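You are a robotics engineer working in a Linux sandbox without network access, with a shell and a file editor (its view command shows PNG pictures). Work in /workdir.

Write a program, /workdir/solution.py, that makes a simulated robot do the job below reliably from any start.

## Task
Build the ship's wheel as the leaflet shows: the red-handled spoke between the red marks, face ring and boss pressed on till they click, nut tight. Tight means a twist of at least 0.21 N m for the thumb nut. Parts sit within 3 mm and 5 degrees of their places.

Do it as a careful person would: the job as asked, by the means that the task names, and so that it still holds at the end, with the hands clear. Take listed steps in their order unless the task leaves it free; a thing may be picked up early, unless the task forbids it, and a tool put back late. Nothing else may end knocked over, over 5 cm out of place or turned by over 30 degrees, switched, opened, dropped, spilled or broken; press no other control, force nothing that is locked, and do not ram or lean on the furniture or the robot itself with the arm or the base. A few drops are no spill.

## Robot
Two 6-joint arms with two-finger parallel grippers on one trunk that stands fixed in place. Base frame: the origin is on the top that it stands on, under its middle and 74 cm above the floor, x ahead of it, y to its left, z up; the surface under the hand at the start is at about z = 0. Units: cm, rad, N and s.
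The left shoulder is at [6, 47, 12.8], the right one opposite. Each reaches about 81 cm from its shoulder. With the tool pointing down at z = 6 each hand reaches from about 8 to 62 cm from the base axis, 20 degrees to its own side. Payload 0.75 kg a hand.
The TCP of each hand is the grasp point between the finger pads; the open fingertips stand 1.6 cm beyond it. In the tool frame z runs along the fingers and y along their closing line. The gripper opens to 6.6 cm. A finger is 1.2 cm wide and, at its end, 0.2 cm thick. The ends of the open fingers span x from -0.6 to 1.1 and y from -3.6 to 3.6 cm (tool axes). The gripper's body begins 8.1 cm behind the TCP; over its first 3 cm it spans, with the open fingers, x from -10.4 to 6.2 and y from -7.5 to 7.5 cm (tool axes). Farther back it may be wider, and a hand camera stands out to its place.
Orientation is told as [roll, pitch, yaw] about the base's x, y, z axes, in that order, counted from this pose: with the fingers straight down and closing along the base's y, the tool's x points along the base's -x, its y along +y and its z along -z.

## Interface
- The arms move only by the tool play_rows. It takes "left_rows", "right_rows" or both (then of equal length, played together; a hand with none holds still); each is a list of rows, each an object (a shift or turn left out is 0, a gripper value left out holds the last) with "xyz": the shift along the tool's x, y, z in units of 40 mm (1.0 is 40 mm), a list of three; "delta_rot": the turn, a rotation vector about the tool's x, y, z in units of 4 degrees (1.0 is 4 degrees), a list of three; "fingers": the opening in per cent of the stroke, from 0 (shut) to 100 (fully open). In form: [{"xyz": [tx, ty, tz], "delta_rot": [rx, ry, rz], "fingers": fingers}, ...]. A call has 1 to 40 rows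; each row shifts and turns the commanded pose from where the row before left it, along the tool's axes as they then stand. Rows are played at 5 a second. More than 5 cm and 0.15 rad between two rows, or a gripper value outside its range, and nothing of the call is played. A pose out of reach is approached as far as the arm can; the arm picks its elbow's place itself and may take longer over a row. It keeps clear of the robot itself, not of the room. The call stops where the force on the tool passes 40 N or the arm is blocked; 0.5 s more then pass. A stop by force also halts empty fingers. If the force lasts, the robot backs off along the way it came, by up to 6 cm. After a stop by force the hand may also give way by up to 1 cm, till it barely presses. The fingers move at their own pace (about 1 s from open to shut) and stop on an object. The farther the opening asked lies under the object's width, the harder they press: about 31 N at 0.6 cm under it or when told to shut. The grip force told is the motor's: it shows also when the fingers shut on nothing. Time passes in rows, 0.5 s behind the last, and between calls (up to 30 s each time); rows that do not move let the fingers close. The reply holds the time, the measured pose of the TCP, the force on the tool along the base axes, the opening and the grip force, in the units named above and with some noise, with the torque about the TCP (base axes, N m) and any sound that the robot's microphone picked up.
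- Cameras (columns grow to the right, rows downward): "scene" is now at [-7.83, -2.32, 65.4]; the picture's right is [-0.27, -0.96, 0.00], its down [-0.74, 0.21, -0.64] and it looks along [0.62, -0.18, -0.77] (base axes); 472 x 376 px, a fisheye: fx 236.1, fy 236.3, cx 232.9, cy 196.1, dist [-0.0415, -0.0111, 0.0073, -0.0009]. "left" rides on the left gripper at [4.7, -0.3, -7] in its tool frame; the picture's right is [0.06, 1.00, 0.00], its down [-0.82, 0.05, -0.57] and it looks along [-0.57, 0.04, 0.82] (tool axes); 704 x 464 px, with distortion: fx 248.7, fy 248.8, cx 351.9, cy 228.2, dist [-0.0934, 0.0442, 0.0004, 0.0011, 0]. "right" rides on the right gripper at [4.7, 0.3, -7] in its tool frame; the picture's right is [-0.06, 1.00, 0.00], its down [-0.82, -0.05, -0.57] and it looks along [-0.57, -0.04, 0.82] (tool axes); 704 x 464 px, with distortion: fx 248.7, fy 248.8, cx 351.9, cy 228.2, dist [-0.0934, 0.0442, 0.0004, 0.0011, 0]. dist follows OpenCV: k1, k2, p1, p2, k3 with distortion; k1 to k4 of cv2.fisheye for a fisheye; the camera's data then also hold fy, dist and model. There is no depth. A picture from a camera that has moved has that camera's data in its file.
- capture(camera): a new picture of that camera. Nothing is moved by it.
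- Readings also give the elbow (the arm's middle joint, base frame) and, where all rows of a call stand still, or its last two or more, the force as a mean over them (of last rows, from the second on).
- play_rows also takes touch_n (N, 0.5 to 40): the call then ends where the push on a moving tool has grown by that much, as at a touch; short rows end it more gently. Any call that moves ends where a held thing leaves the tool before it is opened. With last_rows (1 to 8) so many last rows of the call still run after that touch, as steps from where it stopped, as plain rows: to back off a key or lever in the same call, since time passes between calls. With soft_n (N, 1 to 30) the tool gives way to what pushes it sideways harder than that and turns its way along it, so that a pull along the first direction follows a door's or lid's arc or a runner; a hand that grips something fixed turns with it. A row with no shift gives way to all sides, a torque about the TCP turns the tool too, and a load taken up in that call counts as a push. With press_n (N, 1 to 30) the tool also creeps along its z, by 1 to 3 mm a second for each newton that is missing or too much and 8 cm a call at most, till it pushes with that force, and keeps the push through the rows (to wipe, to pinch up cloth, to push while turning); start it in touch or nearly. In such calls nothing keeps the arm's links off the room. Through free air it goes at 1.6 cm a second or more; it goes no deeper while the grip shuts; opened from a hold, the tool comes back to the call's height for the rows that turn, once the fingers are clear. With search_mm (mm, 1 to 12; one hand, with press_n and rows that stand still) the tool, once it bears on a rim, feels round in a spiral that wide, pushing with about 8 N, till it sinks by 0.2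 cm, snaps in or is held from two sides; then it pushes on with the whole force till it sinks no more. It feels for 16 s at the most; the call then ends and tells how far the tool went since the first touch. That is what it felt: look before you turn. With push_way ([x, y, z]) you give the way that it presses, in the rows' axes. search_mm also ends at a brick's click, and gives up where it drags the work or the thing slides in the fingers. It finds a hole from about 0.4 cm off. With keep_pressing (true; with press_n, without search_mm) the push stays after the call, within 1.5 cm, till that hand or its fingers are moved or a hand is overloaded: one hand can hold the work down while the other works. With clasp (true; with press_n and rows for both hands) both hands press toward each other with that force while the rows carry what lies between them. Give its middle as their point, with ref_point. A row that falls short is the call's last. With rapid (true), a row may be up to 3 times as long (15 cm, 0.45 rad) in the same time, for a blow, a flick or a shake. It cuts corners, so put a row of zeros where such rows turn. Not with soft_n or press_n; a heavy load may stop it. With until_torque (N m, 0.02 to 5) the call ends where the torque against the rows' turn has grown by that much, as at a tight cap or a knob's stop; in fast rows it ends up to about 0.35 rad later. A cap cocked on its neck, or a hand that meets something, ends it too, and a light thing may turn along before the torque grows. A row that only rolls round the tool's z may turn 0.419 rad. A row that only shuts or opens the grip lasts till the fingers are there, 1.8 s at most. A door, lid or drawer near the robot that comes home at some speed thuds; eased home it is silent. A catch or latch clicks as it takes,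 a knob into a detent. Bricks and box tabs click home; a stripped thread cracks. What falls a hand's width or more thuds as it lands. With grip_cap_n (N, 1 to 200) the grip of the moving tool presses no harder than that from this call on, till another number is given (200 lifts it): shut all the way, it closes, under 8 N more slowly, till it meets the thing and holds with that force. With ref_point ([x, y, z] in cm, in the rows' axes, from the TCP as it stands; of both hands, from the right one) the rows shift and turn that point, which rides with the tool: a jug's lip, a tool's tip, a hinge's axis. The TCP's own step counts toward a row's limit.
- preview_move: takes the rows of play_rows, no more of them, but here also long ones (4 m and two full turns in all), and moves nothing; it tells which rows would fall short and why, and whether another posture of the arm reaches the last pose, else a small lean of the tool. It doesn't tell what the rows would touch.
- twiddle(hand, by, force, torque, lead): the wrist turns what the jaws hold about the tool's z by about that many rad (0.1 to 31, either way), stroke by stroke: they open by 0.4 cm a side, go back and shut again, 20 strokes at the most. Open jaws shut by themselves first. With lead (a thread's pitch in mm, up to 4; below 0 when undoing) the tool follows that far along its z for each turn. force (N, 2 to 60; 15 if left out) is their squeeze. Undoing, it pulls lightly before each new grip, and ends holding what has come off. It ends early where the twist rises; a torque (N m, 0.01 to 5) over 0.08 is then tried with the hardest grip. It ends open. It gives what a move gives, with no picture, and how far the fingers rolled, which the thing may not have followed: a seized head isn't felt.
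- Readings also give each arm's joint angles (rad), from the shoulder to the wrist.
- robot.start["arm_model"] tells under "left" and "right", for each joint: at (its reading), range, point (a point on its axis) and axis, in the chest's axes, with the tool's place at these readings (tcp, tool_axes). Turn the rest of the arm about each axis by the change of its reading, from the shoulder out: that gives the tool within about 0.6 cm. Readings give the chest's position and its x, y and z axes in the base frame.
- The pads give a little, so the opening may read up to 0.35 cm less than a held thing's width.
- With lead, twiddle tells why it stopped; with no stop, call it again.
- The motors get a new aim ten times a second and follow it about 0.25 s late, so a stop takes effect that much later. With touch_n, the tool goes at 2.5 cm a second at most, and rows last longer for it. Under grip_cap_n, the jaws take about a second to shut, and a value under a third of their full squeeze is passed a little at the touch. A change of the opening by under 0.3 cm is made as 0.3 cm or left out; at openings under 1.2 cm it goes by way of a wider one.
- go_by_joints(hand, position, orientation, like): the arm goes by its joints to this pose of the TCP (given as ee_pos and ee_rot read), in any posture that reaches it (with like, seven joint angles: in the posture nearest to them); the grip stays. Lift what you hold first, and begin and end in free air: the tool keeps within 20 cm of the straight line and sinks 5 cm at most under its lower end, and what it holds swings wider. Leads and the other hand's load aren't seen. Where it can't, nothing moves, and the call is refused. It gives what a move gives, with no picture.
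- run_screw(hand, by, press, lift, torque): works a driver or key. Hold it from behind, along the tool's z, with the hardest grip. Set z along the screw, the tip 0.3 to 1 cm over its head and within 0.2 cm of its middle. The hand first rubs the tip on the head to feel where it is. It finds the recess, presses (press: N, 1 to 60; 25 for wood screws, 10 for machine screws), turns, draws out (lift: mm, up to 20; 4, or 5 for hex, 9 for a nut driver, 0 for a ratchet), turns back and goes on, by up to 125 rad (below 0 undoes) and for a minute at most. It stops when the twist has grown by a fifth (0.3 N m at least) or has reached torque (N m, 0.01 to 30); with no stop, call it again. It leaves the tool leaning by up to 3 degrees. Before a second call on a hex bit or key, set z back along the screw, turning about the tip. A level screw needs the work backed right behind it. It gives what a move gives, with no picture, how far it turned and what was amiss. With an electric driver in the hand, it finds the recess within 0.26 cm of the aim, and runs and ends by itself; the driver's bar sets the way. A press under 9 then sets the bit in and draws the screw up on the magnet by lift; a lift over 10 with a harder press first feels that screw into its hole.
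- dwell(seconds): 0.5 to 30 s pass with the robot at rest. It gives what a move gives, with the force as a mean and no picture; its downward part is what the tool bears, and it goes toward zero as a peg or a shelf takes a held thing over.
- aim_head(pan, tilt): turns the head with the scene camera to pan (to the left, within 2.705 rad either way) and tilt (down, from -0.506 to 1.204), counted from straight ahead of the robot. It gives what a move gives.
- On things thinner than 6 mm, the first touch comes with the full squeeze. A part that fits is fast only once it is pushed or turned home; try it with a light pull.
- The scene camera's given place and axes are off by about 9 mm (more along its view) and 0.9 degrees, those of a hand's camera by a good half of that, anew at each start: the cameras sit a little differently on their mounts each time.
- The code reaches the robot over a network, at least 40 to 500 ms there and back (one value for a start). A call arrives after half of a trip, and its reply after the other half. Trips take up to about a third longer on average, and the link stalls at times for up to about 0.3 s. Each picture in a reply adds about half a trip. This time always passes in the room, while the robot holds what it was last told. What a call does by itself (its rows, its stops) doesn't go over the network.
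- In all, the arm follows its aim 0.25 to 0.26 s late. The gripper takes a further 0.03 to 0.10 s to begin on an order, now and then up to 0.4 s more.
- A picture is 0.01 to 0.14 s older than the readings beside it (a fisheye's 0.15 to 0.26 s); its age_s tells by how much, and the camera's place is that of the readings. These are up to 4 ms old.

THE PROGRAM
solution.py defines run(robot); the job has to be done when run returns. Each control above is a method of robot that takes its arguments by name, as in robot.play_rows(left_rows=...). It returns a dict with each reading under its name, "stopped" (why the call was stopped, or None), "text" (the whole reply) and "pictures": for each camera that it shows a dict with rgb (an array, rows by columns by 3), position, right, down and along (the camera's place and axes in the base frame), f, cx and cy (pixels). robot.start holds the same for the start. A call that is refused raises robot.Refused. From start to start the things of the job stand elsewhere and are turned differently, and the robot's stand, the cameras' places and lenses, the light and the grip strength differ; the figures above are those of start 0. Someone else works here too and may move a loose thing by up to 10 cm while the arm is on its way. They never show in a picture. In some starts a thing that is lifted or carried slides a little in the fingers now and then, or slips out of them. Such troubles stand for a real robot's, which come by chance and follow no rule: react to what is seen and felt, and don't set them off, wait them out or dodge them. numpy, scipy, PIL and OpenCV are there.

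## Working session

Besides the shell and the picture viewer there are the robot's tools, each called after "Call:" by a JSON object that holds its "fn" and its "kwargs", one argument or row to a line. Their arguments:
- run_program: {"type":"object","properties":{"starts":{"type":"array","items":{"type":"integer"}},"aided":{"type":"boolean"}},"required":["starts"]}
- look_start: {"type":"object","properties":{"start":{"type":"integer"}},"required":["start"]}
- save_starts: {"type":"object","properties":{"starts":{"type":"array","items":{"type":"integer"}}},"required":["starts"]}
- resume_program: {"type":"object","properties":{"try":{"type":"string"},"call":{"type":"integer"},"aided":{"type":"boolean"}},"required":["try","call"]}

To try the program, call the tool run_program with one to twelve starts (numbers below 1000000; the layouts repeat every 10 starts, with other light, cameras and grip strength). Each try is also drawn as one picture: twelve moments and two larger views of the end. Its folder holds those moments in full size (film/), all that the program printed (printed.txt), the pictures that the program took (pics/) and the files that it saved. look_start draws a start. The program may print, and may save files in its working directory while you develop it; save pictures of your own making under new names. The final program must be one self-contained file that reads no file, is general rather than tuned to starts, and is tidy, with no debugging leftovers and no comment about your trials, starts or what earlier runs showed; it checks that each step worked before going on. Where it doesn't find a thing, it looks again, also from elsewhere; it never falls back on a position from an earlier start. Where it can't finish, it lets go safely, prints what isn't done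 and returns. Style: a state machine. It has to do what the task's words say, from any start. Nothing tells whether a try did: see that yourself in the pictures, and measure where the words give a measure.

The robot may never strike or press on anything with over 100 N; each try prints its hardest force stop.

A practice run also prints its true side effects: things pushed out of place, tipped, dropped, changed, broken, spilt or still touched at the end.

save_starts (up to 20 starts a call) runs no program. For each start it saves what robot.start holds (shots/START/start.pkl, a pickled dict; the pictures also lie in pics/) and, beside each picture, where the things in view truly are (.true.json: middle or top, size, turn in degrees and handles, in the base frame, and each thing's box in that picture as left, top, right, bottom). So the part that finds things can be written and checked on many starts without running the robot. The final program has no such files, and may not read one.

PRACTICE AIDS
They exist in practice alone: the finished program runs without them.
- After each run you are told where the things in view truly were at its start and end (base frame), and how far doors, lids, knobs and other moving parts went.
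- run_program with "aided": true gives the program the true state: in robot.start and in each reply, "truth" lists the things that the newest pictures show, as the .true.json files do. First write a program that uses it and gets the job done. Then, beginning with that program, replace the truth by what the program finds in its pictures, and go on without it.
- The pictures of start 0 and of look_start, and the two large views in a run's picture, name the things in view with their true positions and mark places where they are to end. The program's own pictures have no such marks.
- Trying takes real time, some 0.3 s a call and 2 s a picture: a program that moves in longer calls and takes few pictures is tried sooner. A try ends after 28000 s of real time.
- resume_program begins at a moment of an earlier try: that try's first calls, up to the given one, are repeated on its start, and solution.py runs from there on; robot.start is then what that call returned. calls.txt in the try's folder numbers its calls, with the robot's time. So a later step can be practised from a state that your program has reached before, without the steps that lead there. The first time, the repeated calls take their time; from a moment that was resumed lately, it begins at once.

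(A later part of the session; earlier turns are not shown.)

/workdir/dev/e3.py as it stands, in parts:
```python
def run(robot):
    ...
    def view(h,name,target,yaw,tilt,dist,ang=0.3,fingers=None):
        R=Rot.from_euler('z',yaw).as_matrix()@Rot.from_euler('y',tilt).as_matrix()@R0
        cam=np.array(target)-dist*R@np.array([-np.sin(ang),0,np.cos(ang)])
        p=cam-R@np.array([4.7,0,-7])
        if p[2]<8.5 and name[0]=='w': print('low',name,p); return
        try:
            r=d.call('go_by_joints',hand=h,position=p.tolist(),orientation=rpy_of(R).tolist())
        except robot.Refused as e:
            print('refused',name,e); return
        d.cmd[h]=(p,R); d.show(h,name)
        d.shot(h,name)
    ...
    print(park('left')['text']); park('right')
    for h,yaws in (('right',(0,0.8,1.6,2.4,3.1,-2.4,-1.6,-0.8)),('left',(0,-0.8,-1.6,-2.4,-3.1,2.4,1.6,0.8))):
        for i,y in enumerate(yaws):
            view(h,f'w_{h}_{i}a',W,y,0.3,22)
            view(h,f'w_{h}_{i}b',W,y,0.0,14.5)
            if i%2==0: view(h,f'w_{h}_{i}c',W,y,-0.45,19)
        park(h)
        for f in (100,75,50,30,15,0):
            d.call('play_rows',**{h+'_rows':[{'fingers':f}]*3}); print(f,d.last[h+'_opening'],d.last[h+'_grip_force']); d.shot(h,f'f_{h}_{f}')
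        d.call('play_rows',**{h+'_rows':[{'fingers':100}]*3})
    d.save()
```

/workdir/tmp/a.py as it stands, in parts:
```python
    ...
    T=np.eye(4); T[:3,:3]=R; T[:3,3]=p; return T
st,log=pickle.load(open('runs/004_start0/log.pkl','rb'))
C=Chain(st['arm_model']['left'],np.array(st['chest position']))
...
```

Call:
{"fn": "run_program", "kwargs": {
  "starts": [10,8],
  "aided": true
}}

```text
start 10: the program ran to its end; ended at 104 s after 105 calls; force stops 0; side effects: none; picture: runs/005_start10/film.png
truly, at the start (base frame, cm): wheel back middle [21.1, -0.9, 3.1], turned 152.0 degrees; red handled spoke middle [30.1, 30.9, 2.3], turned -87.0 degrees; spoke middle [30.3, 27.1, 2.3], turned -87.0 degrees; spoke middle [30.5, 23.3, 2.3], turned -87.0 degrees; spoke middle [29.2, 49.8, 2.3], turned -87.0 degrees; spoke middle [29.4, 46.0, 2.3], turned -87.0 degrees; spoke middle [29.5, 42.3, 2.3], turned -87.0 degrees; spoke middle [29.7, 38.5, 2.3], turned -87.0 degrees; spoke middle [29.9, 34.7, 2.3], turned -87.0 degrees; hub plate middle [28.6, -31.7, 1.4], turned -88.0 degrees; face ring middle [27.1, -30.9, 2.2], turned 16.0 degrees; thumb nut middle [33.8, -47.0, 1.4], turned -88.0 degrees; red boss middle [24.9, -49.0, 1.8], turned 179.0 degrees; leaflet middle [55.0, -2.3, 13.3], turned -91.0 degrees; wheel parts board middle [29.3, 36.6, 1.3], turned -87.0 degrees; wheel parts board middle [28.8, -35.7, 0.8], turned -88.0 degrees
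truly, at the end (base frame, cm): wheel back middle [21.1, -0.9, 3.1], turned 152.0 degrees; red handled spoke middle [30.1, 30.9, 2.3], turned -87.0 degrees; spoke middle [30.3, 27.1, 2.3], turned -87.0 degrees; spoke middle [30.5, 23.3, 2.3], turned -87.0 degrees; spoke middle [29.2, 49.8, 2.3], turned -87.0 degrees; spoke middle [29.4, 46.0, 2.3], turned -87.0 degrees; spoke middle [29.5, 42.3, 2.3], turned -87.0 degrees; spoke middle [29.7, 38.5, 2.3], turned -87.0 degrees; spoke middle [29.9, 34.7, 2.3], turned -87.0 degrees; hub plate middle [28.6, -31.7, 1.4], turned -88.0 degrees; face ring middle [27.1, -30.9, 2.2], turned 16.0 degrees; thumb nut middle [33.8, -47.0, 1.4], turned -88.0 degrees; red boss middle [24.9, -49.0, 1.8], turned 179.0 degrees; wheel parts board middle [29.3, 36.6, 1.3], turned -87.0 degrees; wheel parts board middle [28.8, -35.7, 0.8], turned -88.0 degrees; leaflet middle [55.0, -2.3, 13.3], turned -91.0 degrees
  -1.6] err [ 0.062  0.295 -0.692] [0.8 0.4 0.5] F [-1.9, 4.9, 0.2] [1.265, 0.571, 0.0, 1.192, 0.002, 1.395, -0.328] None 63.9
w_left_2c left [21.266  4.772 12.643] [ 0.   -0.45 -1.6 ] err [-0.186 -0.032 -1.663] [ 2.4  1.2 -0.3] F [4.0, -7.6, 0.7] [1.141, 0.15, 0.0, 1.841, 0.272, 0.808, -0.614] None 65.8
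w_left_3a left [19.314 -2.536 16.924] [ 0.   0.3 -2.4] err [ 0.116  0.086 -0.654] [0.6 0.4 0.4] F [-3.0, 15.8, -4.3] [1.4, 0.75, 0.0, 0.665, -0.258, 1.895, -1.056] None 68.3
w_left_3b left [20.794 -1.18   9.852] [ 0.   0.  -2.4] err [-0.194  0.2   -2.352] [ 3.1  0.5 -0.1] F [3.4, -12.5, -0.2] [1.278, 0.606, 0.0, 1.189, -0.009, 1.401, -1.122] None 70.1
w_left_4a left [18.681 -1.001 16.924] [ 0.   0.3 -3.1] err [ 0.049  0.081 -2.754] [2.8 1.  0.3] F [0.2, -0.4, -4.7] [1.426, 0.508, 0.0, 1.155, -0.29, 1.501, -1.653] None 71.7
w_left_4b left [20.685 -0.917  9.852] [ 0.   0.  -3.1] err [-0.065  0.097 -0.142] [ 0.6 -0.1  0.2] F [0.3, -1.3, 2.2] [1.278, 0.548, 0.0, 1.211, -0.007, 1.391, -1.819] None 73.2
w_left_4c left [26.769 -0.664 12.643] [ 0.   -0.45 -3.1 ] err [-0.129  0.104 -0.723] [ 1.1 -0.1  0.1] F [-7.4, 12.6, -2.5] [1.019, 0.81, 0.0, 0.735, 0.391, 1.822, -2.021] None 75.2
w_left_5a left [19.314  0.736 16.924] [0.  0.3 2.4] err [ 0.136 -0.056 -1.984] [2.7 1.2 0.6] F [2.7, -8.5, 1.7] [1.356, 0.307, 0.0, 1.442, -0.176, 1.203, -2.473] None 77.2
w_left_5b left [20.794 -0.62   9.852] [0.  0.  2.4] err [-0.174  0.21  -0.572] [ 0.8 -0.1  0.1] F [-4.0, 9.0, -2.9] [1.274, 0.539, 0.0, 1.241, -0.007, 1.374, -2.606] None 78.8
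w_left_6a left [21.029  1.52  16.924] [0.  0.3 1.6] err [ 0.001 -0.09  -1.974] [ 2.6  0.8 -0.3] F [3.5, -7.0, -0.3] [1.213, 0.272, 0.0, 1.494, 0.105, 1.138, 2.777] None 83.9
w_left_6b left [21.088 -0.485  9.852] [0.  0.  1.6] err [ 0.042  0.375 -0.582] [0.4 0.5 0.1] F [-3.6, 9.8, -2.1] [1.258, 0.532, 0.0, 1.253, 0.007, 1.365, 2.859] None 85.4
refused w_left_6c it found no way there; nothing moved
w_left_7a left [22.787  0.837 16.924] [0.  0.3 0.8] err [ 0.093 -0.267 -2.224] [2.2 0.8 0.2] F [5.2, -10.0, 0.7] [1.112, 0.438, 0.0, 1.253, 0.283, 1.395, 1.878] None 87.5
w_left_7b left [21.389 -0.602  9.852] [0.  0.  0.8] err [-0.059  0.412 -0.562] [0.9 0.8 0. ] F [-3.1, 9.3, -1.1] [1.253, 0.545, 0.0, 1.23, 0.009, 1.384, 2.051] None 89.0
park left [30. 30. 22.] [0. 0. 0.] err [ 0.29 -0.29 -0.76] [0.7 1.  0.1] F [6.0, -3.9, 1.0] [0.62, -0.185, 0.0, 1.829, 0.0, 1.52, 0.62] None 91.3
100 6.6 0.1
75 4.99 0.1
50 3.29 0.0
30 2.01 0.1
15 0.99 0.1
0 0.0 26.0

start 8: the program ran to its end; ended at 81 s after 100 calls; force stops 0; side effects: none; picture: runs/005_start8/film.png
truly, at the start (base frame, cm): wheel back middle [32.4, 2.8, 3.1], turned -35.0 degrees; red handled spoke middle [30.0, 30.1, 2.3], turned -100.0 degrees; spoke middle [29.4, 26.3, 2.3], turned -100.0 degrees; spoke middle [28.7, 22.6, 2.3], turned -100.0 degrees; spoke middle [33.4, 48.8, 2.3], turned -100.0 degrees; spoke middle [32.7, 45.0, 2.3], turned -100.0 degrees; spoke middle [32.0, 41.3, 2.3], turned -100.0 degrees; spoke middle [31.4, 37.5, 2.3], turned -100.0 degrees; spoke middle [30.7, 33.8, 2.3], turned -100.0 degrees; hub plate middle [30.9, -33.2, 1.4], turned -88.0 degrees; face ring middle [30.1, -28.7, 2.2], turned 74.0 degrees; thumb nut middle [35.9, -48.6, 1.4], turned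 -88.0 degrees; red boss middle [26.3, -47.2, 1.8], turned -174.0 degrees; wheel parts board middle [31.0, -37.2, 0.8], turned -88.0 degrees; leaflet middle [59.4, 2.6, 13.3], turned -94.0 degrees; wheel parts board middle [30.5, 35.9, 1.3], turned -100.0 degrees
truly, at the end (base frame, cm): wheel back middle [32.4, 2.8, 3.1], turned -35.0 degrees; red handled spoke middle [30.0, 30.1, 2.3], turned -100.0 degrees; spoke middle [29.4, 26.3, 2.3], turned -100.0 degrees; spoke middle [28.7, 22.6, 2.3], turned -100.0 degrees; spoke middle [33.4, 48.8, 2.3], turned -100.0 degrees; spoke middle [32.7, 45.0, 2.3], turned -100.0 degrees; spoke middle [32.0, 41.3, 2.3], turned -100.0 degrees; spoke middle [31.4, 37.5, 2.3], turned -100.0 degrees; spoke middle [30.7, 33.8, 2.3], turned -100.0 degrees; hub plate middle [30.9, -33.2, 1.4], turned -88.0 degrees; face ring middle [30.1, -28.7, 2.2], turned 74.0 degrees; thumb nut middle [35.9, -48.6, 1.4], turned -88.0 degrees; red boss middle [26.3, -47.2, 1.8], turned -174.0 degrees; wheel parts board middle [30.5, 35.9, 1.3], turned -100.0 degrees; wheel parts board middle [31.0, -37.2, 0.8], turned -88.0 degrees; leaflet middle [59.4, 2.6, 13.3], turned -94.0 degrees
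 1.435, 0.232] None 48.5
refused w_left_2a it found no way there; nothing moved
w_left_2b left [32.388  2.385  9.852] [ 0.   0.  -1.6] err [ 0.032  0.265 -0.732] [0.8 0.7 0.7] F [-1.2, 2.0, 0.9] [1.033, 0.623, 0.0, 1.103, 0.002, 1.435, -0.555] None 50.0
w_left_2c left [32.566  8.472 12.643] [ 0.   -0.45 -1.6 ] err [-0.106  0.018 -1.773] [ 1.9  1.4 -0.1] F [4.8, -6.0, -0.2] [0.843, 0.244, 0.0, 1.714, 0.38, 0.923, -0.946] None 51.6
w_left_3a left [30.614  1.164 16.924] [ 0.   0.3 -2.4] err [ 0.006  0.136 -0.734] [0.4 0.7 0.2] F [-4.4, 12.8, -3.9] [1.18, 0.714, 0.0, 0.735, -0.281, 1.803, -1.271] None 53.6
w_left_3b left [32.094  2.52   9.852] [ 0.   0.  -2.4] err [-0.184  0.13  -2.342] [ 2.6  1.1 -0.2] F [6.4, -11.2, -0.1] [1.044, 0.649, 0.0, 1.11, -0.007, 1.431, -1.358] None 54.9
w_left_4a left [29.981  2.699 16.924] [ 0.   0.3 -3.1] err [ 0.069 -0.109 -2.264] [2.1 1.5 0.7] F [4.9, -8.2, 1.0] [1.18, 0.482, 0.0, 1.18, -0.276, 1.426, -1.881] None 56.1
w_left_4b left [31.985  2.783  9.852] [ 0.   0.  -3.1] err [-0.265  0.337 -0.632] [1.1 0.3 0.1] F [-4.7, 7.9, -2.2] [1.042, 0.592, 0.0, 1.154, -0.005, 1.415, -2.056] None 57.3
refused w_left_4c it found no way there; nothing moved
w_left_5a left [30.614  4.436 16.924] [0.  0.3 2.4] err [ 0.086 -0.036 -1.984] [2.1 1.5 0.4] F [4.9, -7.8, 0.7] [1.084, 0.316, 0.0, 1.431, -0.105, 1.159, -2.763] None 58.7
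w_left_5b left [32.094  3.08   9.852] [0.  0.  2.4] err [-0.234  0.24  -0.652] [ 0.8  0.1 -0. ] F [-4.4, 8.7, -2.2] [1.038, 0.583, 0.0, 1.169, -0.005, 1.401, -2.845] None 59.9
w_left_6a left [32.329  5.22  16.924] [0.  0.3 1.6] err [-0.019 -0.06  -2.014] [ 2.1  1.2 -0.4] F [6.3, -8.1, 0.7] [0.942, 0.34, 0.0, 1.393, 0.178, 1.204, 2.491] None 64.7
w_left_6b left [32.388  3.215  9.852] [0.  0.  1.6] err [-0.108  0.265 -0.692] [ 0.6  0.6 -0.2] F [-4.2, 8.4, -1.6] [1.026, 0.588, 0.0, 1.162, 0.003, 1.405, 2.621] None 65.9
refused w_left_6c it found no way there; nothing moved
w_left_7a left [34.087  4.537 16.924] [0.  0.3 0.8] err [-0.077  0.013 -2.624] [2.8 1.8 0.1] F [0.1, 0.4, -4.3] [0.874, 0.562, 0.0, 1.061, 0.293, 1.543, 1.672] None 67.5
w_left_7b left [32.689  3.098  9.852] [0.  0.  0.8] err [ 0.031  0.122 -0.242] [-0.   0.7 -0.1] F [0.1, -2.0, 2.8] [1.019, 0.597, 0.0, 1.131, 0.01, 1.421, 1.815] None 68.7
park left [30. 30. 22.] [0. 0. 0.] err [ 0.24 -0.27 -0.74] [0.8 1.1 0.2] F [4.6, -4.7, 1.0] [0.618, -0.185, 0.0, 1.829, 0.0, 1.522, 0.62] None 70.4
100 6.6 0.1
75 5.0 0.0
50 3.28 0.1
30 2.0 0.1
15 1.0 0.0
0 0.0 25.7
```

```bash
cd /workdir/runs/005_start10; python3 -c "
import cv2,numpy as np
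def crop(f,x0,y0,x1,y1,s):
    im=cv2.imread(f)[y0:y1,x0:x1]
    im=(255*(im/255.)**0.6).astype(np.uint8)
    return cv2.resize(im,None,fx=s,fy=s,interpolation=cv2.INTER_CUBIC)
a=crop('w_right_0b.png',150,0,550,330,2.2); b=crop('w_right_2b.png',150,0,550,330,2.2)
c=crop('w_right_0c.png',200,40,500,287,2.9334); d=crop('w_left_2c.png',200,40,500,287,2.9334)
print(a.shape,c.shape)
cv2.imwrite('/workdir/tmp/m.png',np.vstack([np.hstack([a,b]),np.hstack([c,d])]))"
```

```text
(726, 880, 3) (725, 880, 3)
```

View /workdir/tmp/m.png

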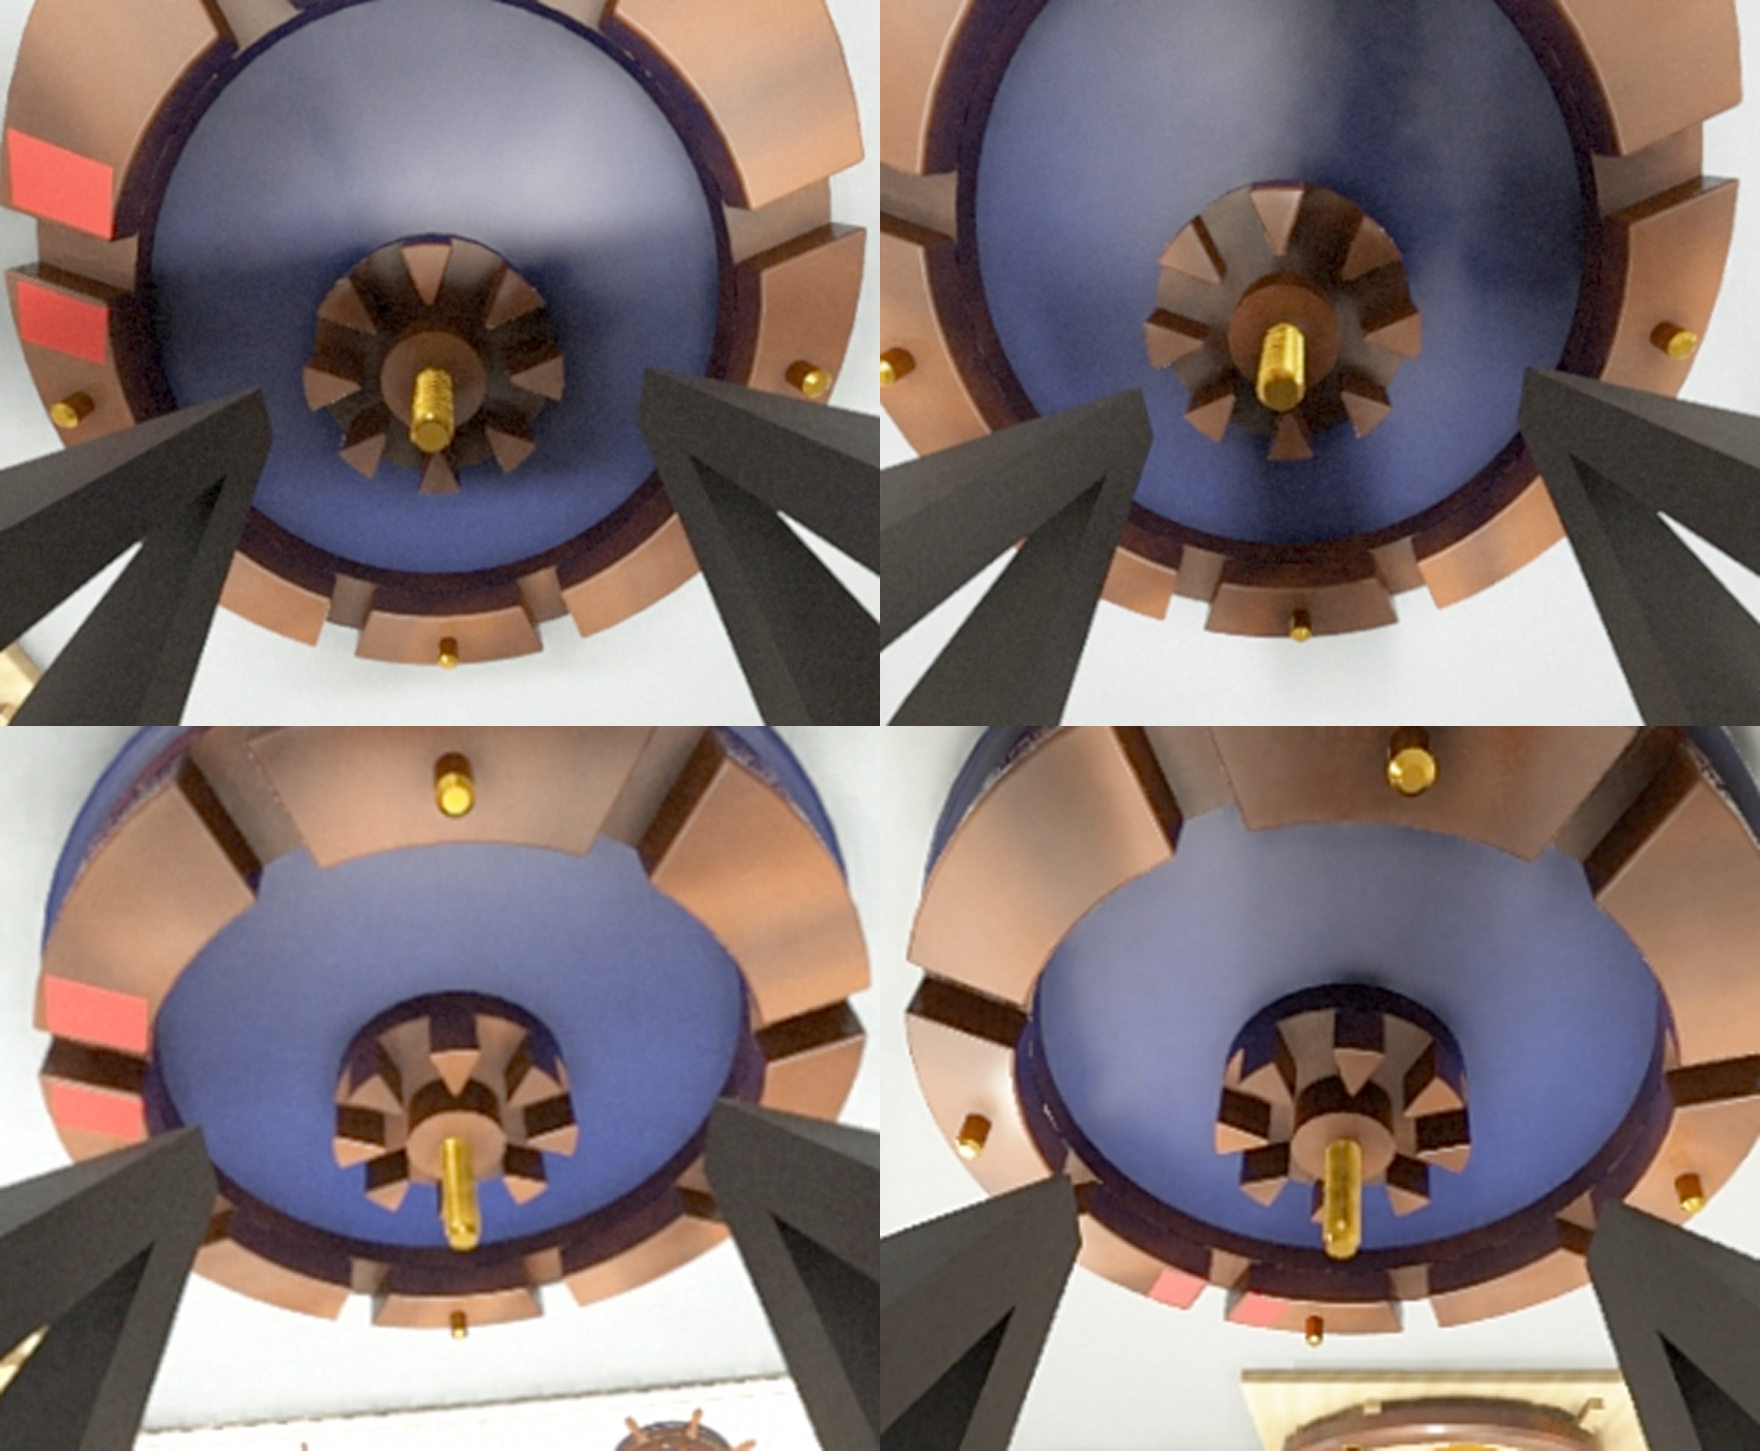

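```bash
cd /workdir; cat > dev/core.py <<'E'
import numpy as np, cv2, pickle, time
from scipy.spatial.transform import Rotation as Rot
np.set_printoptions(precision=3, suppress=True, linewidth=200)
R0 = np.diag([-1.0, 1.0, -1.0])
def rot_of(rpy): return Rot.from_euler('xyz', rpy).as_matrix() @ R0
def rpy_of(R): return Rot.from_matrix(R @ R0).as_euler('xyz')
def mk(p=(0,0,0),R=np.eye(3)):
    T=np.eye(4); T[:3,:3]=R; T[:3,3]=p; return T
def rv(v): return cv2.Rodrigues(np.array(v,float))[0]
def rz(a): return rv([0,0,a])
def logr(R): return Rot.from_matrix(R).as_rotvec()
inv=np.linalg.inv
def ap(T,P): return P@T[:3,:3].T+T[:3,3]
def unit(v): return v/np.maximum(np.linalg.norm(v,axis=-1,keepdims=True),1e-9)
def step(x): return mk(x[:3],rv(x[3:6]))
class View:
    def __init__(s,pic):
        s.rgb=pic['rgb']; s.h,s.w=s.rgb.shape[:2]
        s.f=np.array([pic['f'],pic['fy']]); s.c=np.array([pic['cx'],pic['cy']]); s.k=np.array(pic['dist']); s.fish=pic['model']=='fisheye'
        s.T=mk(pic['position'],Rot.from_matrix(np.array([pic['right'],pic['down'],pic['along']]).T).as_matrix())
        s.img=cv2.GaussianBlur(s.rgb.astype(np.float32),(0,0),0.7)
    def project(s,P):
        xy=P[...,:2]/np.maximum(P[...,2:],0.05); k=s.k
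        r2=np.minimum((xy**2).sum(-1,keepdims=True),1e3)
        if s.fish:
            r=np.sqrt(r2)+1e-9; t=np.arctan(r); t2=t*t
            d=xy*t*(1+t2*(k[0]+t2*(k[1]+t2*(k[2]+t2*k[3]))))/r
        else:
            x,y=xy[...,:1],xy[...,1:]
            d=xy*(1+r2*(k[0]+r2*(k[1]+r2*k[4])))+np.concatenate([2*k[2]*x*y+k[3]*(r2+2*x*x),k[2]*(r2+2*y*y)+2*k[3]*x*y],-1)
        return d*s.f+s.c
    def rays(s,uv):
        uv=np.asarray(uv,float); K=np.array([[s.f[0],0,s.c[0]],[0,s.f[1],s.c[1]],[0,0,1]])
        if s.fish: xy=cv2.fisheye.undistortPoints(uv.reshape(-1,1,2),K,s.k)
        else: xy=cv2.undistortPointsIter(uv.reshape(-1,1,2),K,s.k,None,None,(3,30,1e-7))
        xy=xy.reshape(uv.shape)
        return unit(np.concatenate([xy,np.ones(uv.shape[:-1]+(1,))],-1))
    def sample(s,uv,img=None):
        sh=uv.shape[:-1]; m=uv.reshape(sh[0],-1,2).astype(np.float32)
        o=cv2.remap(s.img if img is None else img,m,None,cv2.INTER_LINEAR,borderMode=cv2.BORDER_REPLICATE)
        return o.reshape(sh+o.shape[2:])
    def inside(s,uv,m=3):
        return (uv[...,0]>m)&(uv[...,0]<s.w-1-m)&(uv[...,1]>m)&(uv[...,1]<s.h-1-m)
    def normals(s,P,N):
        """image place and unit normal; N = [tangent, outward]"""
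        uv=s.project(P); t=unit(s.project(P+0.01*N)-uv)
        return uv,np.stack([t[:,1],-t[:,0]],-1)
    def edges(s,uv,n,reach,pol=None):
        S=np.arange(-reach-1.5,reach+1.6,0.5); t=np.stack([-n[:,1],n[:,0]],-1)
        pts=uv[:,None,None]+S[None,:,None,None]*n[:,None,None]+np.array([-1.2,0,1.2])[None,None,:,None]*t[:,None,None]
        c=s.sample(pts).mean(2)
        g=(c[:,3:-1]-c[:,1:-3]+c[:,4:]-c[:,:-4])/3; m=c[:,2:-2].mean(-1); S=S[2:-2]
        G=np.sqrt((g*g).mean(-1)+3*g.var(-1))
        if pol is not None:
            d=(g*pol[:,None]).sum(-1); G=np.where(d<0,0,G)
        peak=(G[:,1:-1]>=G[:,2:])&(G[:,1:-1]>G[:,:-2])
        rel=G/(m+30)
        sc=np.where(peak,np.sqrt(rel[:,1:-1]),0)*np.exp(-0.5*(S[1:-1]/reach)**2*1.5)
        i=sc.argmax(1)+1; a=np.arange(len(uv))
        l,c0,r=G[a,i-1],G[a,i],G[a,i+1]
        off=S[i]+0.5*np.clip(0.5*(l-r)/np.minimum(l-2*c0+r,-1e-6),-.5,.5)
        return off,np.where(sc.max(1)>0,rel[a,i],0)
def load(run):
    st,log=pickle.load(open(run+'/log.pkl','rb')); out={}
    for n,k,r,cmd,last in log:
        if n=='capture':
            v=View(r['pictures'][k['camera']]); v.hand=k['camera']; v.last=last; v.truth=r.get('truth'); v.name=r['name']; v.start=st
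            if v.hand!='scene': v.tool=mk(last[v.hand+'_ee_pos'],rot_of(last[v.hand+'_ee_rot'])); v.opening=last[v.hand+'_opening']
            out[r['name']]=v
    return out
def draw(v,uv,w=None,scale=2,gamma=0.7,box=None):
    im=cv2.resize((255*(v.rgb[...,::-1]/255.)**gamma).astype(np.uint8),None,fx=scale,fy=scale,interpolation=cv2.INTER_CUBIC)
    for i,p in enumerate(uv):
        if not np.all(np.abs(p)<3000): continue
        col=(0,255,0) if w is None or w[i]>0.3 else (255,0,255)
        cv2.circle(im,tuple((((p+0.5)*scale-0.5)*16).astype(int)),12,col,-1,cv2.LINE_AA,4)
    if box is not None: im=im[box[1]*scale:box[3]*scale,box[0]*scale:box[2]*scale]
    return im
def montage(ims,cols,out='/workdir/tmp/m.png'):
    H=max(i.shape[0] for i in ims); W=max(i.shape[1] for i in ims)
    M=np.zeros(((len(ims)+cols-1)//cols*H,cols*W,3),np.uint8)
    for k,i in enumerate(ims): M[k//cols*H:k//cols*H+i.shape[0],k%cols*W:k%cols*W+i.shape[1]]=i
    cv2.imwrite(out,M)
E
cat > dev/wfit.py <<'E'
from core import *
WP=dict(Ro=9.4,Ri=7.0,zt=3.8,zf=2.6,w=0.65,Rh=2.8,zh=3.8,zhf=2.6,wh=0.65,Rp=1.1,zp=3.8,zb=1.0,Rpin=8.2,rpin=0.3,zpin=4.6,rs=0.4,m0=7.2,m1=9.2,ma=0.8,mb=2.2)
def seg(a,b,n):
    t=(np.arange(n)+1.0)/(n+1); a=np.array(a,float); b=np.array(b,float)
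    return a+t[:,None]*(b-a),np.tile(unit(b-a),(n,1))
def arc(R,z,a0,a1,n,c=(0,0)):
    t=a0+(a1-a0)*(np.arange(n)+0.5)/n; sg=np.sign(a1-a0)
    return np.c_[c[0]+R*np.cos(t),c[1]+R*np.sin(t),np.full(n,z)],np.c_[-np.sin(t),np.cos(t),0*t]*sg
def wheel(p,eye):
    g=type('g',(),p); E=[]; q=np.pi/4
    def add(tag,e,a=0): E.append((e[0]@rz(a).T,e[1]@rz(a).T,[tag]*len(e[0])))
    for k in range(8):
        a=k*q
        for R,tag in ((g.Ro,'out'),(g.Ri,'in')):
            d=np.arcsin((g.w+0.15)/R); add(tag,arc(R,g.zt,d,q-d,12),a)
            add(tag+'f',arc(R,g.zf,-0.04,0.04,2),a)
        add('blue',arc(g.Ri,g.zb,0,q,10),a)
        add('hubb',arc(g.Rh,g.zb,0,q,4),a)
        add('hubo',arc(g.Rh,g.zh,q/2-.1,q/2+.1,3),a)
        add('hubf',arc(g.Rh,g.zhf,-.15,.15,3),a)
        add('post',arc(g.Rp,g.zp,0,q,3),a)
        for s in (1,-1):
            add('side',seg((g.Ri,s*g.w,g.zt),(g.Ro,s*g.w,g.zt),7),a)
            add('sidef',seg((g.Ri,s*g.w,g.zf),(g.Ro,s*g.w,g.zf),5),a)
            add('tooth',seg((1.7,s*g.wh,g.zh),(g.Rh-.1,s*g.wh,g.zh),4),a)
            add('toothf',seg((1.7,s*g.wh,g.zhf),(g.Rh-.1,s*g.wh,g.zhf),3),a)
    for s in (1,-1):
        add('red',seg((g.m0,s*g.mb,g.zt),(g.m1,s*g.mb,g.zt),5))
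        add('red',seg((g.m0,s*g.ma,g.zt),(g.m0,s*g.mb,g.zt),4))
        add('red',seg((g.m1,s*g.ma,g.zt),(g.m1,s*g.mb,g.zt),4))
    cyl=[(g.Rpin*np.array([np.cos(q/2+k*2*q),np.sin(q/2+k*2*q)]),g.rpin,g.zt,g.zpin) for k in range(4)]+[(np.zeros(2),g.rs,g.zp,6.2)]
    for c,r,z0,z1 in cyl:
        d=eye[:2]-c; a=np.arctan2(d[1],d[0]); b=np.arccos(min(1,r/np.linalg.norm(d)))
        for s in (1,-1):
            x=c+r*np.array([np.cos(a+s*b),np.sin(a+s*b)])
            add('pin',seg((*x,z0),(*x,z1),4))
        add('pintop',arc(r,z1-0.08,a+np.pi-.9,a+np.pi+.9,3,c))
        add('pinbase',arc(r,z0,a-.9,a+.9,3,c))
    return np.vstack([e[0] for e in E]),np.vstack([e[1] for e in E]),np.concatenate([e[2] for e in E])
def height(p,x,y):
    g=type('g',(),p); q=np.pi/4; r=np.hypot(x,y); a=np.arctan2(y,x); lat=np.abs(r*np.sin((a+q/2)%q-q/2))
    h=np.where(r<10,g.zb,0.); e=0.03
    h=np.where((r>g.Ri+e)&(r<g.Ro-e),np.where(lat<g.w+e,g.zf,g.zt),h)
    h=np.where(r<g.Rh-e,np.where(lat<g.wh+e,g.zhf,g.zh),h)
    h=np.where(r<g.Rp-e,g.zp,h); h=np.where(r<g.rs-e,6.1,h)
    b=(a-q/2+q)%(2*q)-q
    return np.where(np.hypot(r*np.cos(b)-g.Rpin,r*np.sin(b))<g.rpin-e,g.zpin-.1,h)
def visible(p,P,eye):
    d=eye-P; d=d/d[:,2:]; t=np.linspace(0.15,4,50)
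    Q=P[:,None]+t[None,:,None]*d[:,None]
    return ~(height(p,Q[...,0],Q[...,1])>Q[...,2]).any(1)
def finger_mask(views):
    m=np.max([v.img.mean(2) for v in views],0)<105
    return cv2.dilate(cv2.morphologyEx(m.astype(np.uint8),cv2.MORPH_OPEN,np.ones((3,3))),np.ones((11,11)))
def coarse(v,X,P,N,ok,hyp,reach=40):
    """X: object in camera"""
    L=np.log(cv2.GaussianBlur(v.img,(0,0),1.0)+25)
    gx=cv2.Sobel(L,-1,1,0)/8; gy=cv2.Sobel(L,-1,0,1)/8
    maps=[cv2.GaussianBlur(np.minimum(np.sqrt(((gx*np.cos(a)+gy*np.sin(a))**2).mean(2)),0.08)-0.5*np.minimum(np.sqrt(((gy*np.cos(a)-gx*np.sin(a))**2).mean(2)),0.08),(0,0),1.5)*(1-v.mask) for a in np.arange(8)*np.pi/8]
    maps=np.pad(np.array(maps),((0,0),(reach,reach),(reach,reach)))
    best=(-1,)
    for H in hyp:
        Y=X@H; uv,n=v.normals(ap(Y,P[ok]),N[ok]@Y[:3,:3].T); k=v.inside(uv)
        b=np.round(np.arctan2(n[k,1],n[k,0])/np.pi*8).astype(int)%8; u=np.round(uv[k]).astype(int)
        acc=0
        for bb,(x,y) in zip(b,u): acc=acc+maps[bb,y:y+2*reach+1:2,x:x+2*reach+1:2]
        i,j=np.unravel_index(acc.argmax(),acc.shape)
        if acc.max()>best[0]: best=(acc.max(),Y,np.array([2*j-reach,2*i-reach]),uv[k].mean(0))
    _,Y,d,c=best; a,b=v.rays([c,c+d])
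    return mk(R=rv(np.cross(a,b)))@Y
def measure(v,X,p,reach):
    eye=inv(X)[:3,3]; P,N,tag=wheel(p,eye)
    uv,n=v.normals(ap(X,P),N@X[:3,:3].T)
    ok=v.inside(uv)&visible(p,P,eye)&(v.sample(uv,v.mask)==0)
    off,st=v.edges(uv,n,reach); ok&=st>0.02
    return P,N,tag,ok,uv+off[:,None]*n,n,np.minimum(st/0.08,1),off
def refine(v,X,p,reaches=(8,6,4,3,2.5,2)):
    for reach in reaches:
        P,N,tag,ok,t,n,w0,off=measure(v,X,p,reach); P,t,n,w0=P[ok],t[ok],n[ok],w0[ok]
        for it in range(4):
            f=lambda X:((v.project(ap(X,P))-t)*n).sum(1)
            r=f(X); J=np.array([(f(X@step(e*1e-4))-r)/1e-4 for e in np.eye(6)]).T
            w=w0/(1+(r/(reach*0.3))**2)**2
            X=X@step(-np.linalg.solve(J.T@(J*w[:,None])+1e-3*np.eye(6),J.T@(w*r)))
    return X,np.mean(np.abs(r)<0.7)
def truth_pose(v):
    t=[t for t in v.start['truth'] if t['name']=='wheel back'][0]
    return mk([*t['centre'][:2],0],rz(np.radians(t['yaw']+90)))
if __name__=='__main__':
    V=load('/workdir/runs/005_start10'); ims=[]
    for h in ('left','right'):
        vs=[v for n,v in V.items() if n.startswith('w_'+h)]; m=finger_mask(vs)
        for v in vs: v.mask=m
    res={}
    for n,v in V.items():
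        if n[0]!='w': continue
        X=inv(v.T)@truth_pose(v); eye=inv(X)[:3,3]; P,N,tag=wheel(WP,eye)
        ok=visible(WP,P,eye)&np.isin(tag,['out','in','side','tooth'])
        X=coarse(v,X,P,N,ok,[mk([0,0,z],rz(a)) for z in (-1,0,1) for a in np.radians([-6,-3,0,3,6])])
        X,q=refine(v,X,WP); res[n]=X; print(n,round(q,2),end='; ')
        if n in ('w_right_0b','w_right_0c','w_left_2a','w_left_2c'):
            P,N,tag,ok,t,nn,w0,off=measure(v,X,WP,2); ims.append(draw(v,v.project(ap(X,P[ok])),box=(130,0,570,340)))
    montage(ims,2); pickle.dump(res,open('/workdir/tmp/w10.pkl','wb'))
E
cd dev; time python3 wfit.py
```

```text
w_right_0a 0.6; w_right_0b 0.44; w_right_0c 0.55; w_right_1a 0.6; w_right_1b 0.5; w_right_2b 0.4; w_right_2c 0.5; w_right_3a 0.61; w_right_3b 0.55; w_right_4a 0.62; w_right_4b 0.48; w_right_4c 0.37; w_right_5a 0.59; w_right_5b 0.45; w_right_6a 0.58; w_right_6b 0.56; w_right_7a 0.6; w_right_7b 0.47; w_left_0a 0.61; w_left_0b 0.6; w_left_0c 0.58; w_left_1b 0.58; w_left_2b 0.61; w_left_2c 0.57; w_left_3a 0.61; w_left_3b 0.56; w_left_4a 0.62; w_left_4b 0.39; w_left_4c 0.54; w_left_5a 0.6; w_left_5b 0.59; w_left_6a 0.59; w_left_6b 0.61; w_left_7a 0.59; w_left_7b 0.41; 
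real	0m42.434s
user	0m31.498s
sys	0m10.945s
```

View /workdir/tmp/m.png

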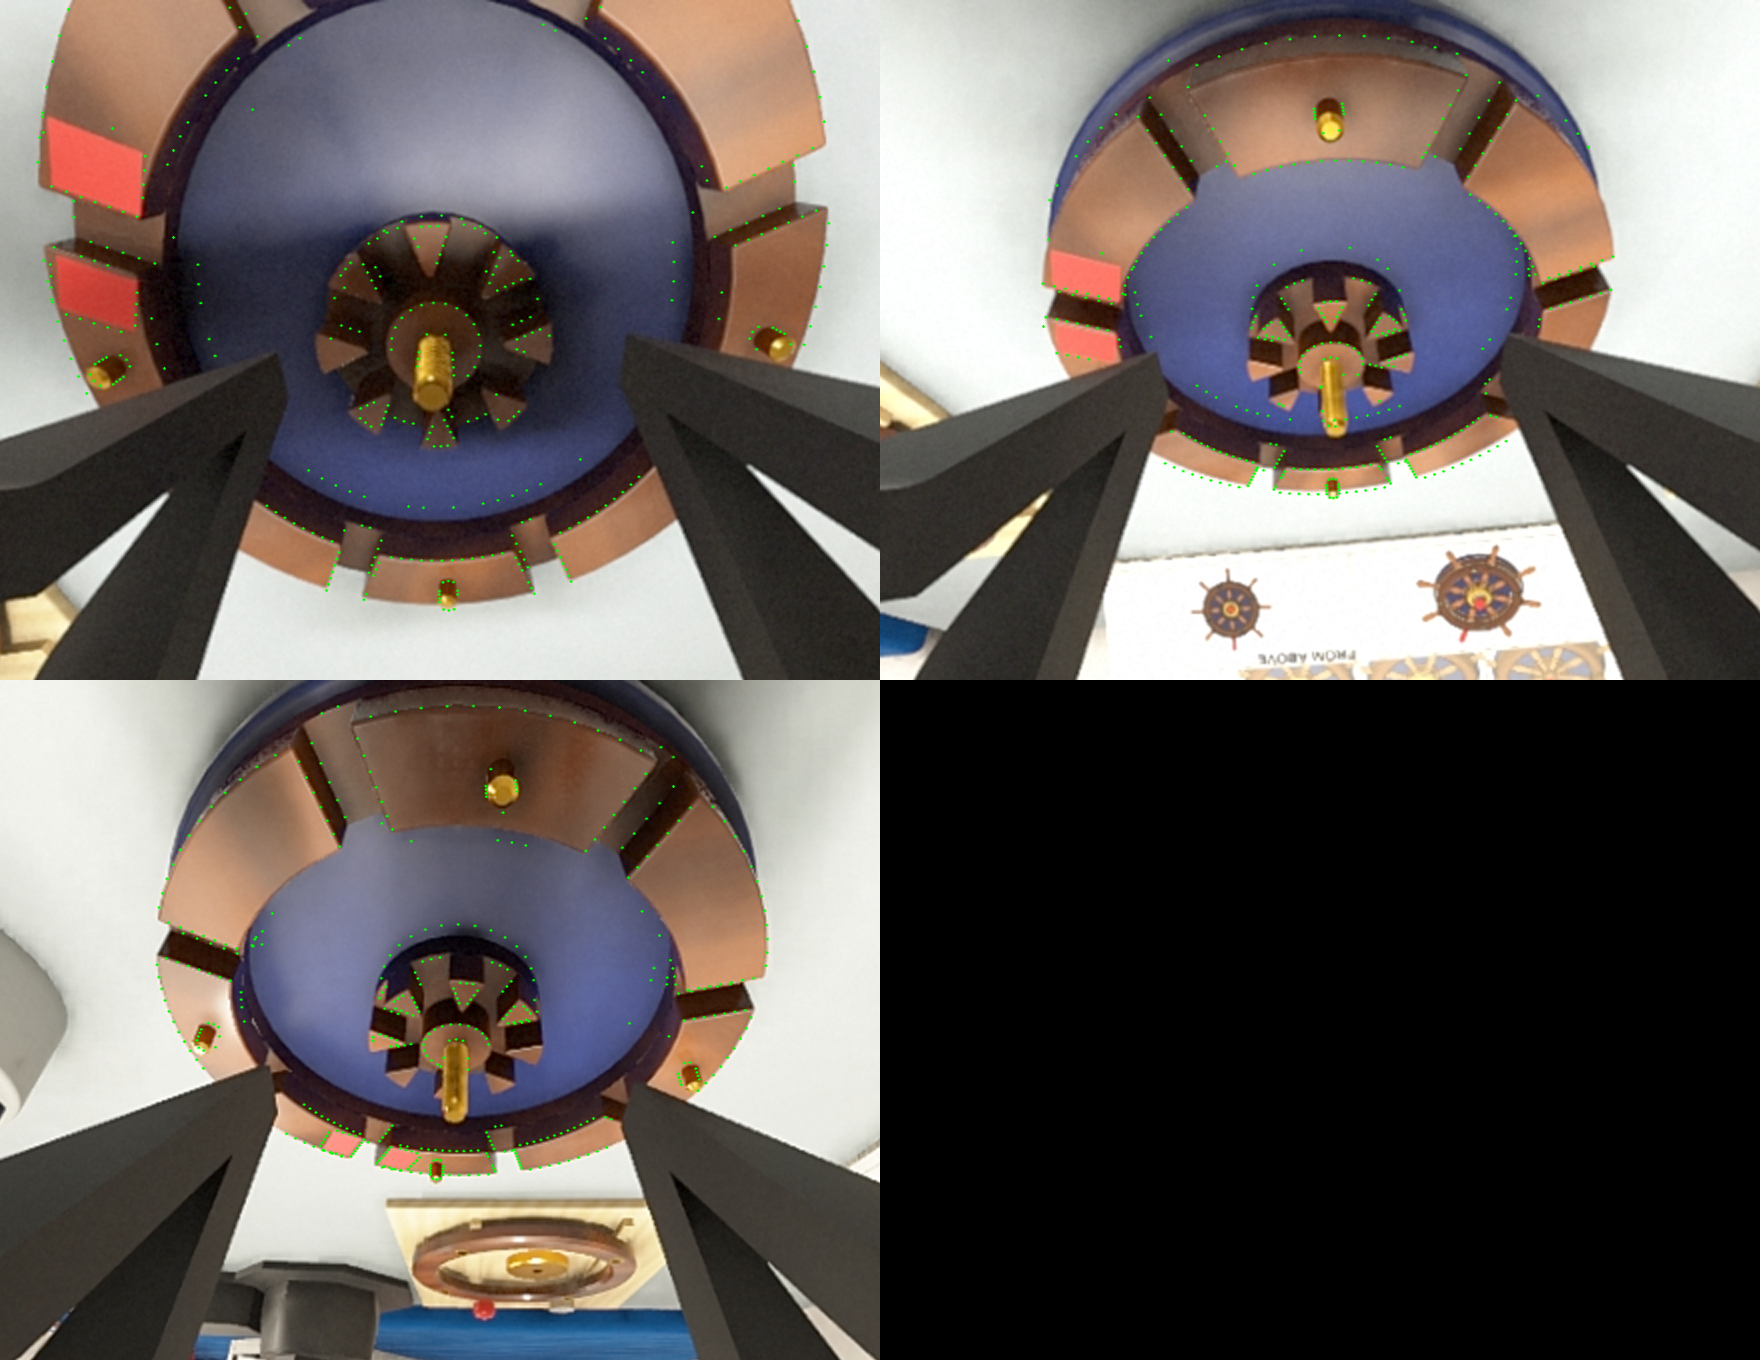

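```bash
cd /workdir/dev; python3 - <<'E'
import re
s=open('wfit.py').read()
s=s.replace("zb=1.0,Rpin","zb=1.7,zs=6.2,Rb=10.0,z0=1.0,Rpin").replace("(np.zeros(2),g.rs,g.zp,6.2)","(np.zeros(2),g.rs,g.zp,g.zs)").replace("zf=2.6","zf=2.7").replace("zhf=2.6","zhf=2.7").replace("rs=0.4","rs=0.35").replace("h=np.where(r<10,g.zb,0.)","h=np.where(r<9.9,g.zb-.05,0.)")
s=s.replace("        add('hubb'","        add('base',arc(g.Rb,g.z0,0,q,4),a)\n        add('hubb'")
s=s.replace("    h=np.where((r>g.Ri+e)","    h=np.where((r>g.Ro)&(r<9.9),g.z0+.3,h)\n    h=np.where((r>g.Ri+e)")
open('wfit.py','w').write(s)
E
cat > wba.py <<'E'
from wfit import *
import sys
V=load('/workdir/runs/005_start10'); X=pickle.load(open('/workdir/tmp/w10.pkl','rb'))
for h in ('left','right'):
    vs=[v for n,v in V.items() if n.startswith('w_'+h)]; m=finger_mask(vs)
    for v in vs: v.mask=m
p=dict(WP); free=[k for k in p if k not in ('Ro','zt')]
K={h:np.zeros(5) for h in ('left','right')}; v0=V['w_left_0a']; f0,c0,k0=v0.f.copy(),v0.c.copy(),v0.k.copy()
def setk(v,d): v.f=f0+d[0]; v.c=c0+d[1:3]; v.k=k0+np.r_[d[3:5],0,0,0]
for it,reach in enumerate((8,8,6,5,4,3,3,2.5,2,2,2,2)):
    npar=len(free)+10; A=np.zeros((npar,npar)); b=np.zeros(npar); qs=[]; stats={}
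    for n in X:
        v=V[n]; setk(v,K[v.hand])
        X[n],q=refine(v,X[n],p,(reach,)); qs.append(q)
        P,N,tag,ok,t,nn,w0,off=measure(v,X[n],p,reach); eye=inv(X[n])[:3,3]
        def f(Y,P): return ((v.project(ap(Y,P[ok]))-t[ok])*nn[ok]).sum(1)
        r=f(X[n],P); Jx=np.array([(f(X[n]@step(e*1e-4),P)-r)/1e-4 for e in np.eye(6)]).T
        Jp=np.zeros((len(r),npar))
        for i,k in enumerate(free): Jp[:,i]=(f(X[n],wheel({**p,k:p[k]+1e-3},eye)[0])-r)/1e-3
        if it>6:
          for i in range(5):
            setk(v,K[v.hand]+np.eye(5)[i]*1e-3); Jp[:,len(free)+i+(5 if v.hand=='right' else 0)]=(f(X[n],P)-r)/1e-3
          setk(v,K[v.hand])
        w=w0[ok]/(1+(r/(reach*0.3))**2)**2
        Jp-=Jx@np.linalg.solve(Jx.T@(Jx*w[:,None]),Jx.T@(Jp*w[:,None]))
        A+=Jp.T@(Jp*w[:,None]); b+=Jp.T@(w*r)
        for tg in set(tag): stats.setdefault(str(tg),[]).extend(r[tag[ok]==tg])
    d=-np.linalg.solve(A+np.eye(npar)*0.1,b)*1.3
    for i,k in enumerate(free): p[k]+=d[i]
    K['left']+=d[len(free):len(free)+5]; K['right']+=d[len(free)+5:]
    if it in (3,6,11): print(it,np.mean(qs).round(2),{k:round(float(x),3) for k,x in p.items()},K)
print({k:(len(x),round(float(np.mean(np.abs(x)<.5)),2),round(float(np.median(x)),2)) for k,x in stats.items()})
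pickle.dump((p,X,K),open('/workdir/tmp/w10b.pkl','wb'))
ims=[]
for n in ('w_right_0b','w_right_0c','w_left_2c','w_left_4c'):
    v=V[n]; P,N,tag,ok,t,nn,w0,off=measure(v,X[n],p,2); ims.append(draw(v,v.project(ap(X[n],P[ok])),box=(130,0,570,340)))
montage(ims,2)
E
export OMP_NUM_THREADS=1 OPENBLAS_NUM_THREADS=1; time python3 wba.py
```

```text
3 0.81 {'Ro': 9.4, 'Ri': 7.279, 'zt': 3.8, 'zf': 2.602, 'w': 0.638, 'Rh': 2.93, 'zh': 3.805, 'zhf': 2.609, 'wh': 0.634, 'Rp': 1.177, 'zp': 3.858, 'zb': 1.694, 'zs': 6.507, 'Rb': 9.967, 'z0': 0.481, 'Rpin': 8.352, 'rpin': 0.272, 'zpin': 4.658, 'rs': 0.382, 'm0': 7.206, 'm1': 9.305, 'ma': 0.164, 'mb': 2.066} {'left': array([0., 0., 0., 0., 0.]), 'right': array([0., 0., 0., 0., 0.])}
6 0.83 {'Ro': 9.4, 'Ri': 7.278, 'zt': 3.8, 'zf': 2.603, 'w': 0.634, 'Rh': 2.934, 'zh': 3.799, 'zhf': 2.603, 'wh': 0.63, 'Rp': 1.178, 'zp': 3.854, 'zb': 1.696, 'zs': 6.472, 'Rb': 9.937, 'z0': 0.53, 'Rpin': 8.359, 'rpin': 0.281, 'zpin': 4.647, 'rs': 0.39, 'm0': 7.21, 'm1': 9.306, 'ma': 0.045, 'mb': 2.068} {'left': array([0., 0., 0., 0., 0.]), 'right': array([0., 0., 0., 0., 0.])}
11 0.84 {'Ro': 9.4, 'Ri': 7.272, 'zt': 3.8, 'zf': 2.603, 'w': 0.626, 'Rh': 2.934, 'zh': 3.798, 'zhf': 2.601, 'wh': 0.62, 'Rp': 1.174, 'zp': 3.85, 'zb': 1.719, 'zs': 6.476, 'Rb': 9.943, 'z0': 0.155, 'Rpin': 8.362, 'rpin': 0.284, 'zpin': 4.65, 'rs': 0.385, 'm0': 7.202, 'm1': 9.312, 'ma': -0.005, 'mb': 2.067} {'left': array([-3.712, -0.515, -1.448, -0.001, -0.003]), 'right': array([-3.382, -0.551, -0.554, -0.002, -0.004])}
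{'tooth': (1819, 0.55, -0.01), 'blue': (1929, 0.97, -0.0), 'hubo': (626, 0.66, -0.17), 'pinbase': (425, 0.8, -0.25), 'outf': (327, 0.72, 0.39), 'side': (2635, 0.65, 0.02), 'sidef': (1413, 0.57, 0.0), 'pin': (1065, 0.62, -0.01), 'post': (601, 0.88, 0.02), 'hubf': (649, 0.9, 0.09), 'hubb': (223, 0.76, 0.0), 'in': (2582, 0.92, 0.02), 'pintop': (383, 0.46, -0.17), 'inf': (396, 0.89, -0.27), 'base': (15, 0.33, -0.14), 'red': (563, 0.7, -0.0), 'out': (2230, 0.97, -0.03), 'toothf': (997, 0.44, 0.04)}
real	5m9.549s
user	5m7.116s
sys	0m2.332s
```

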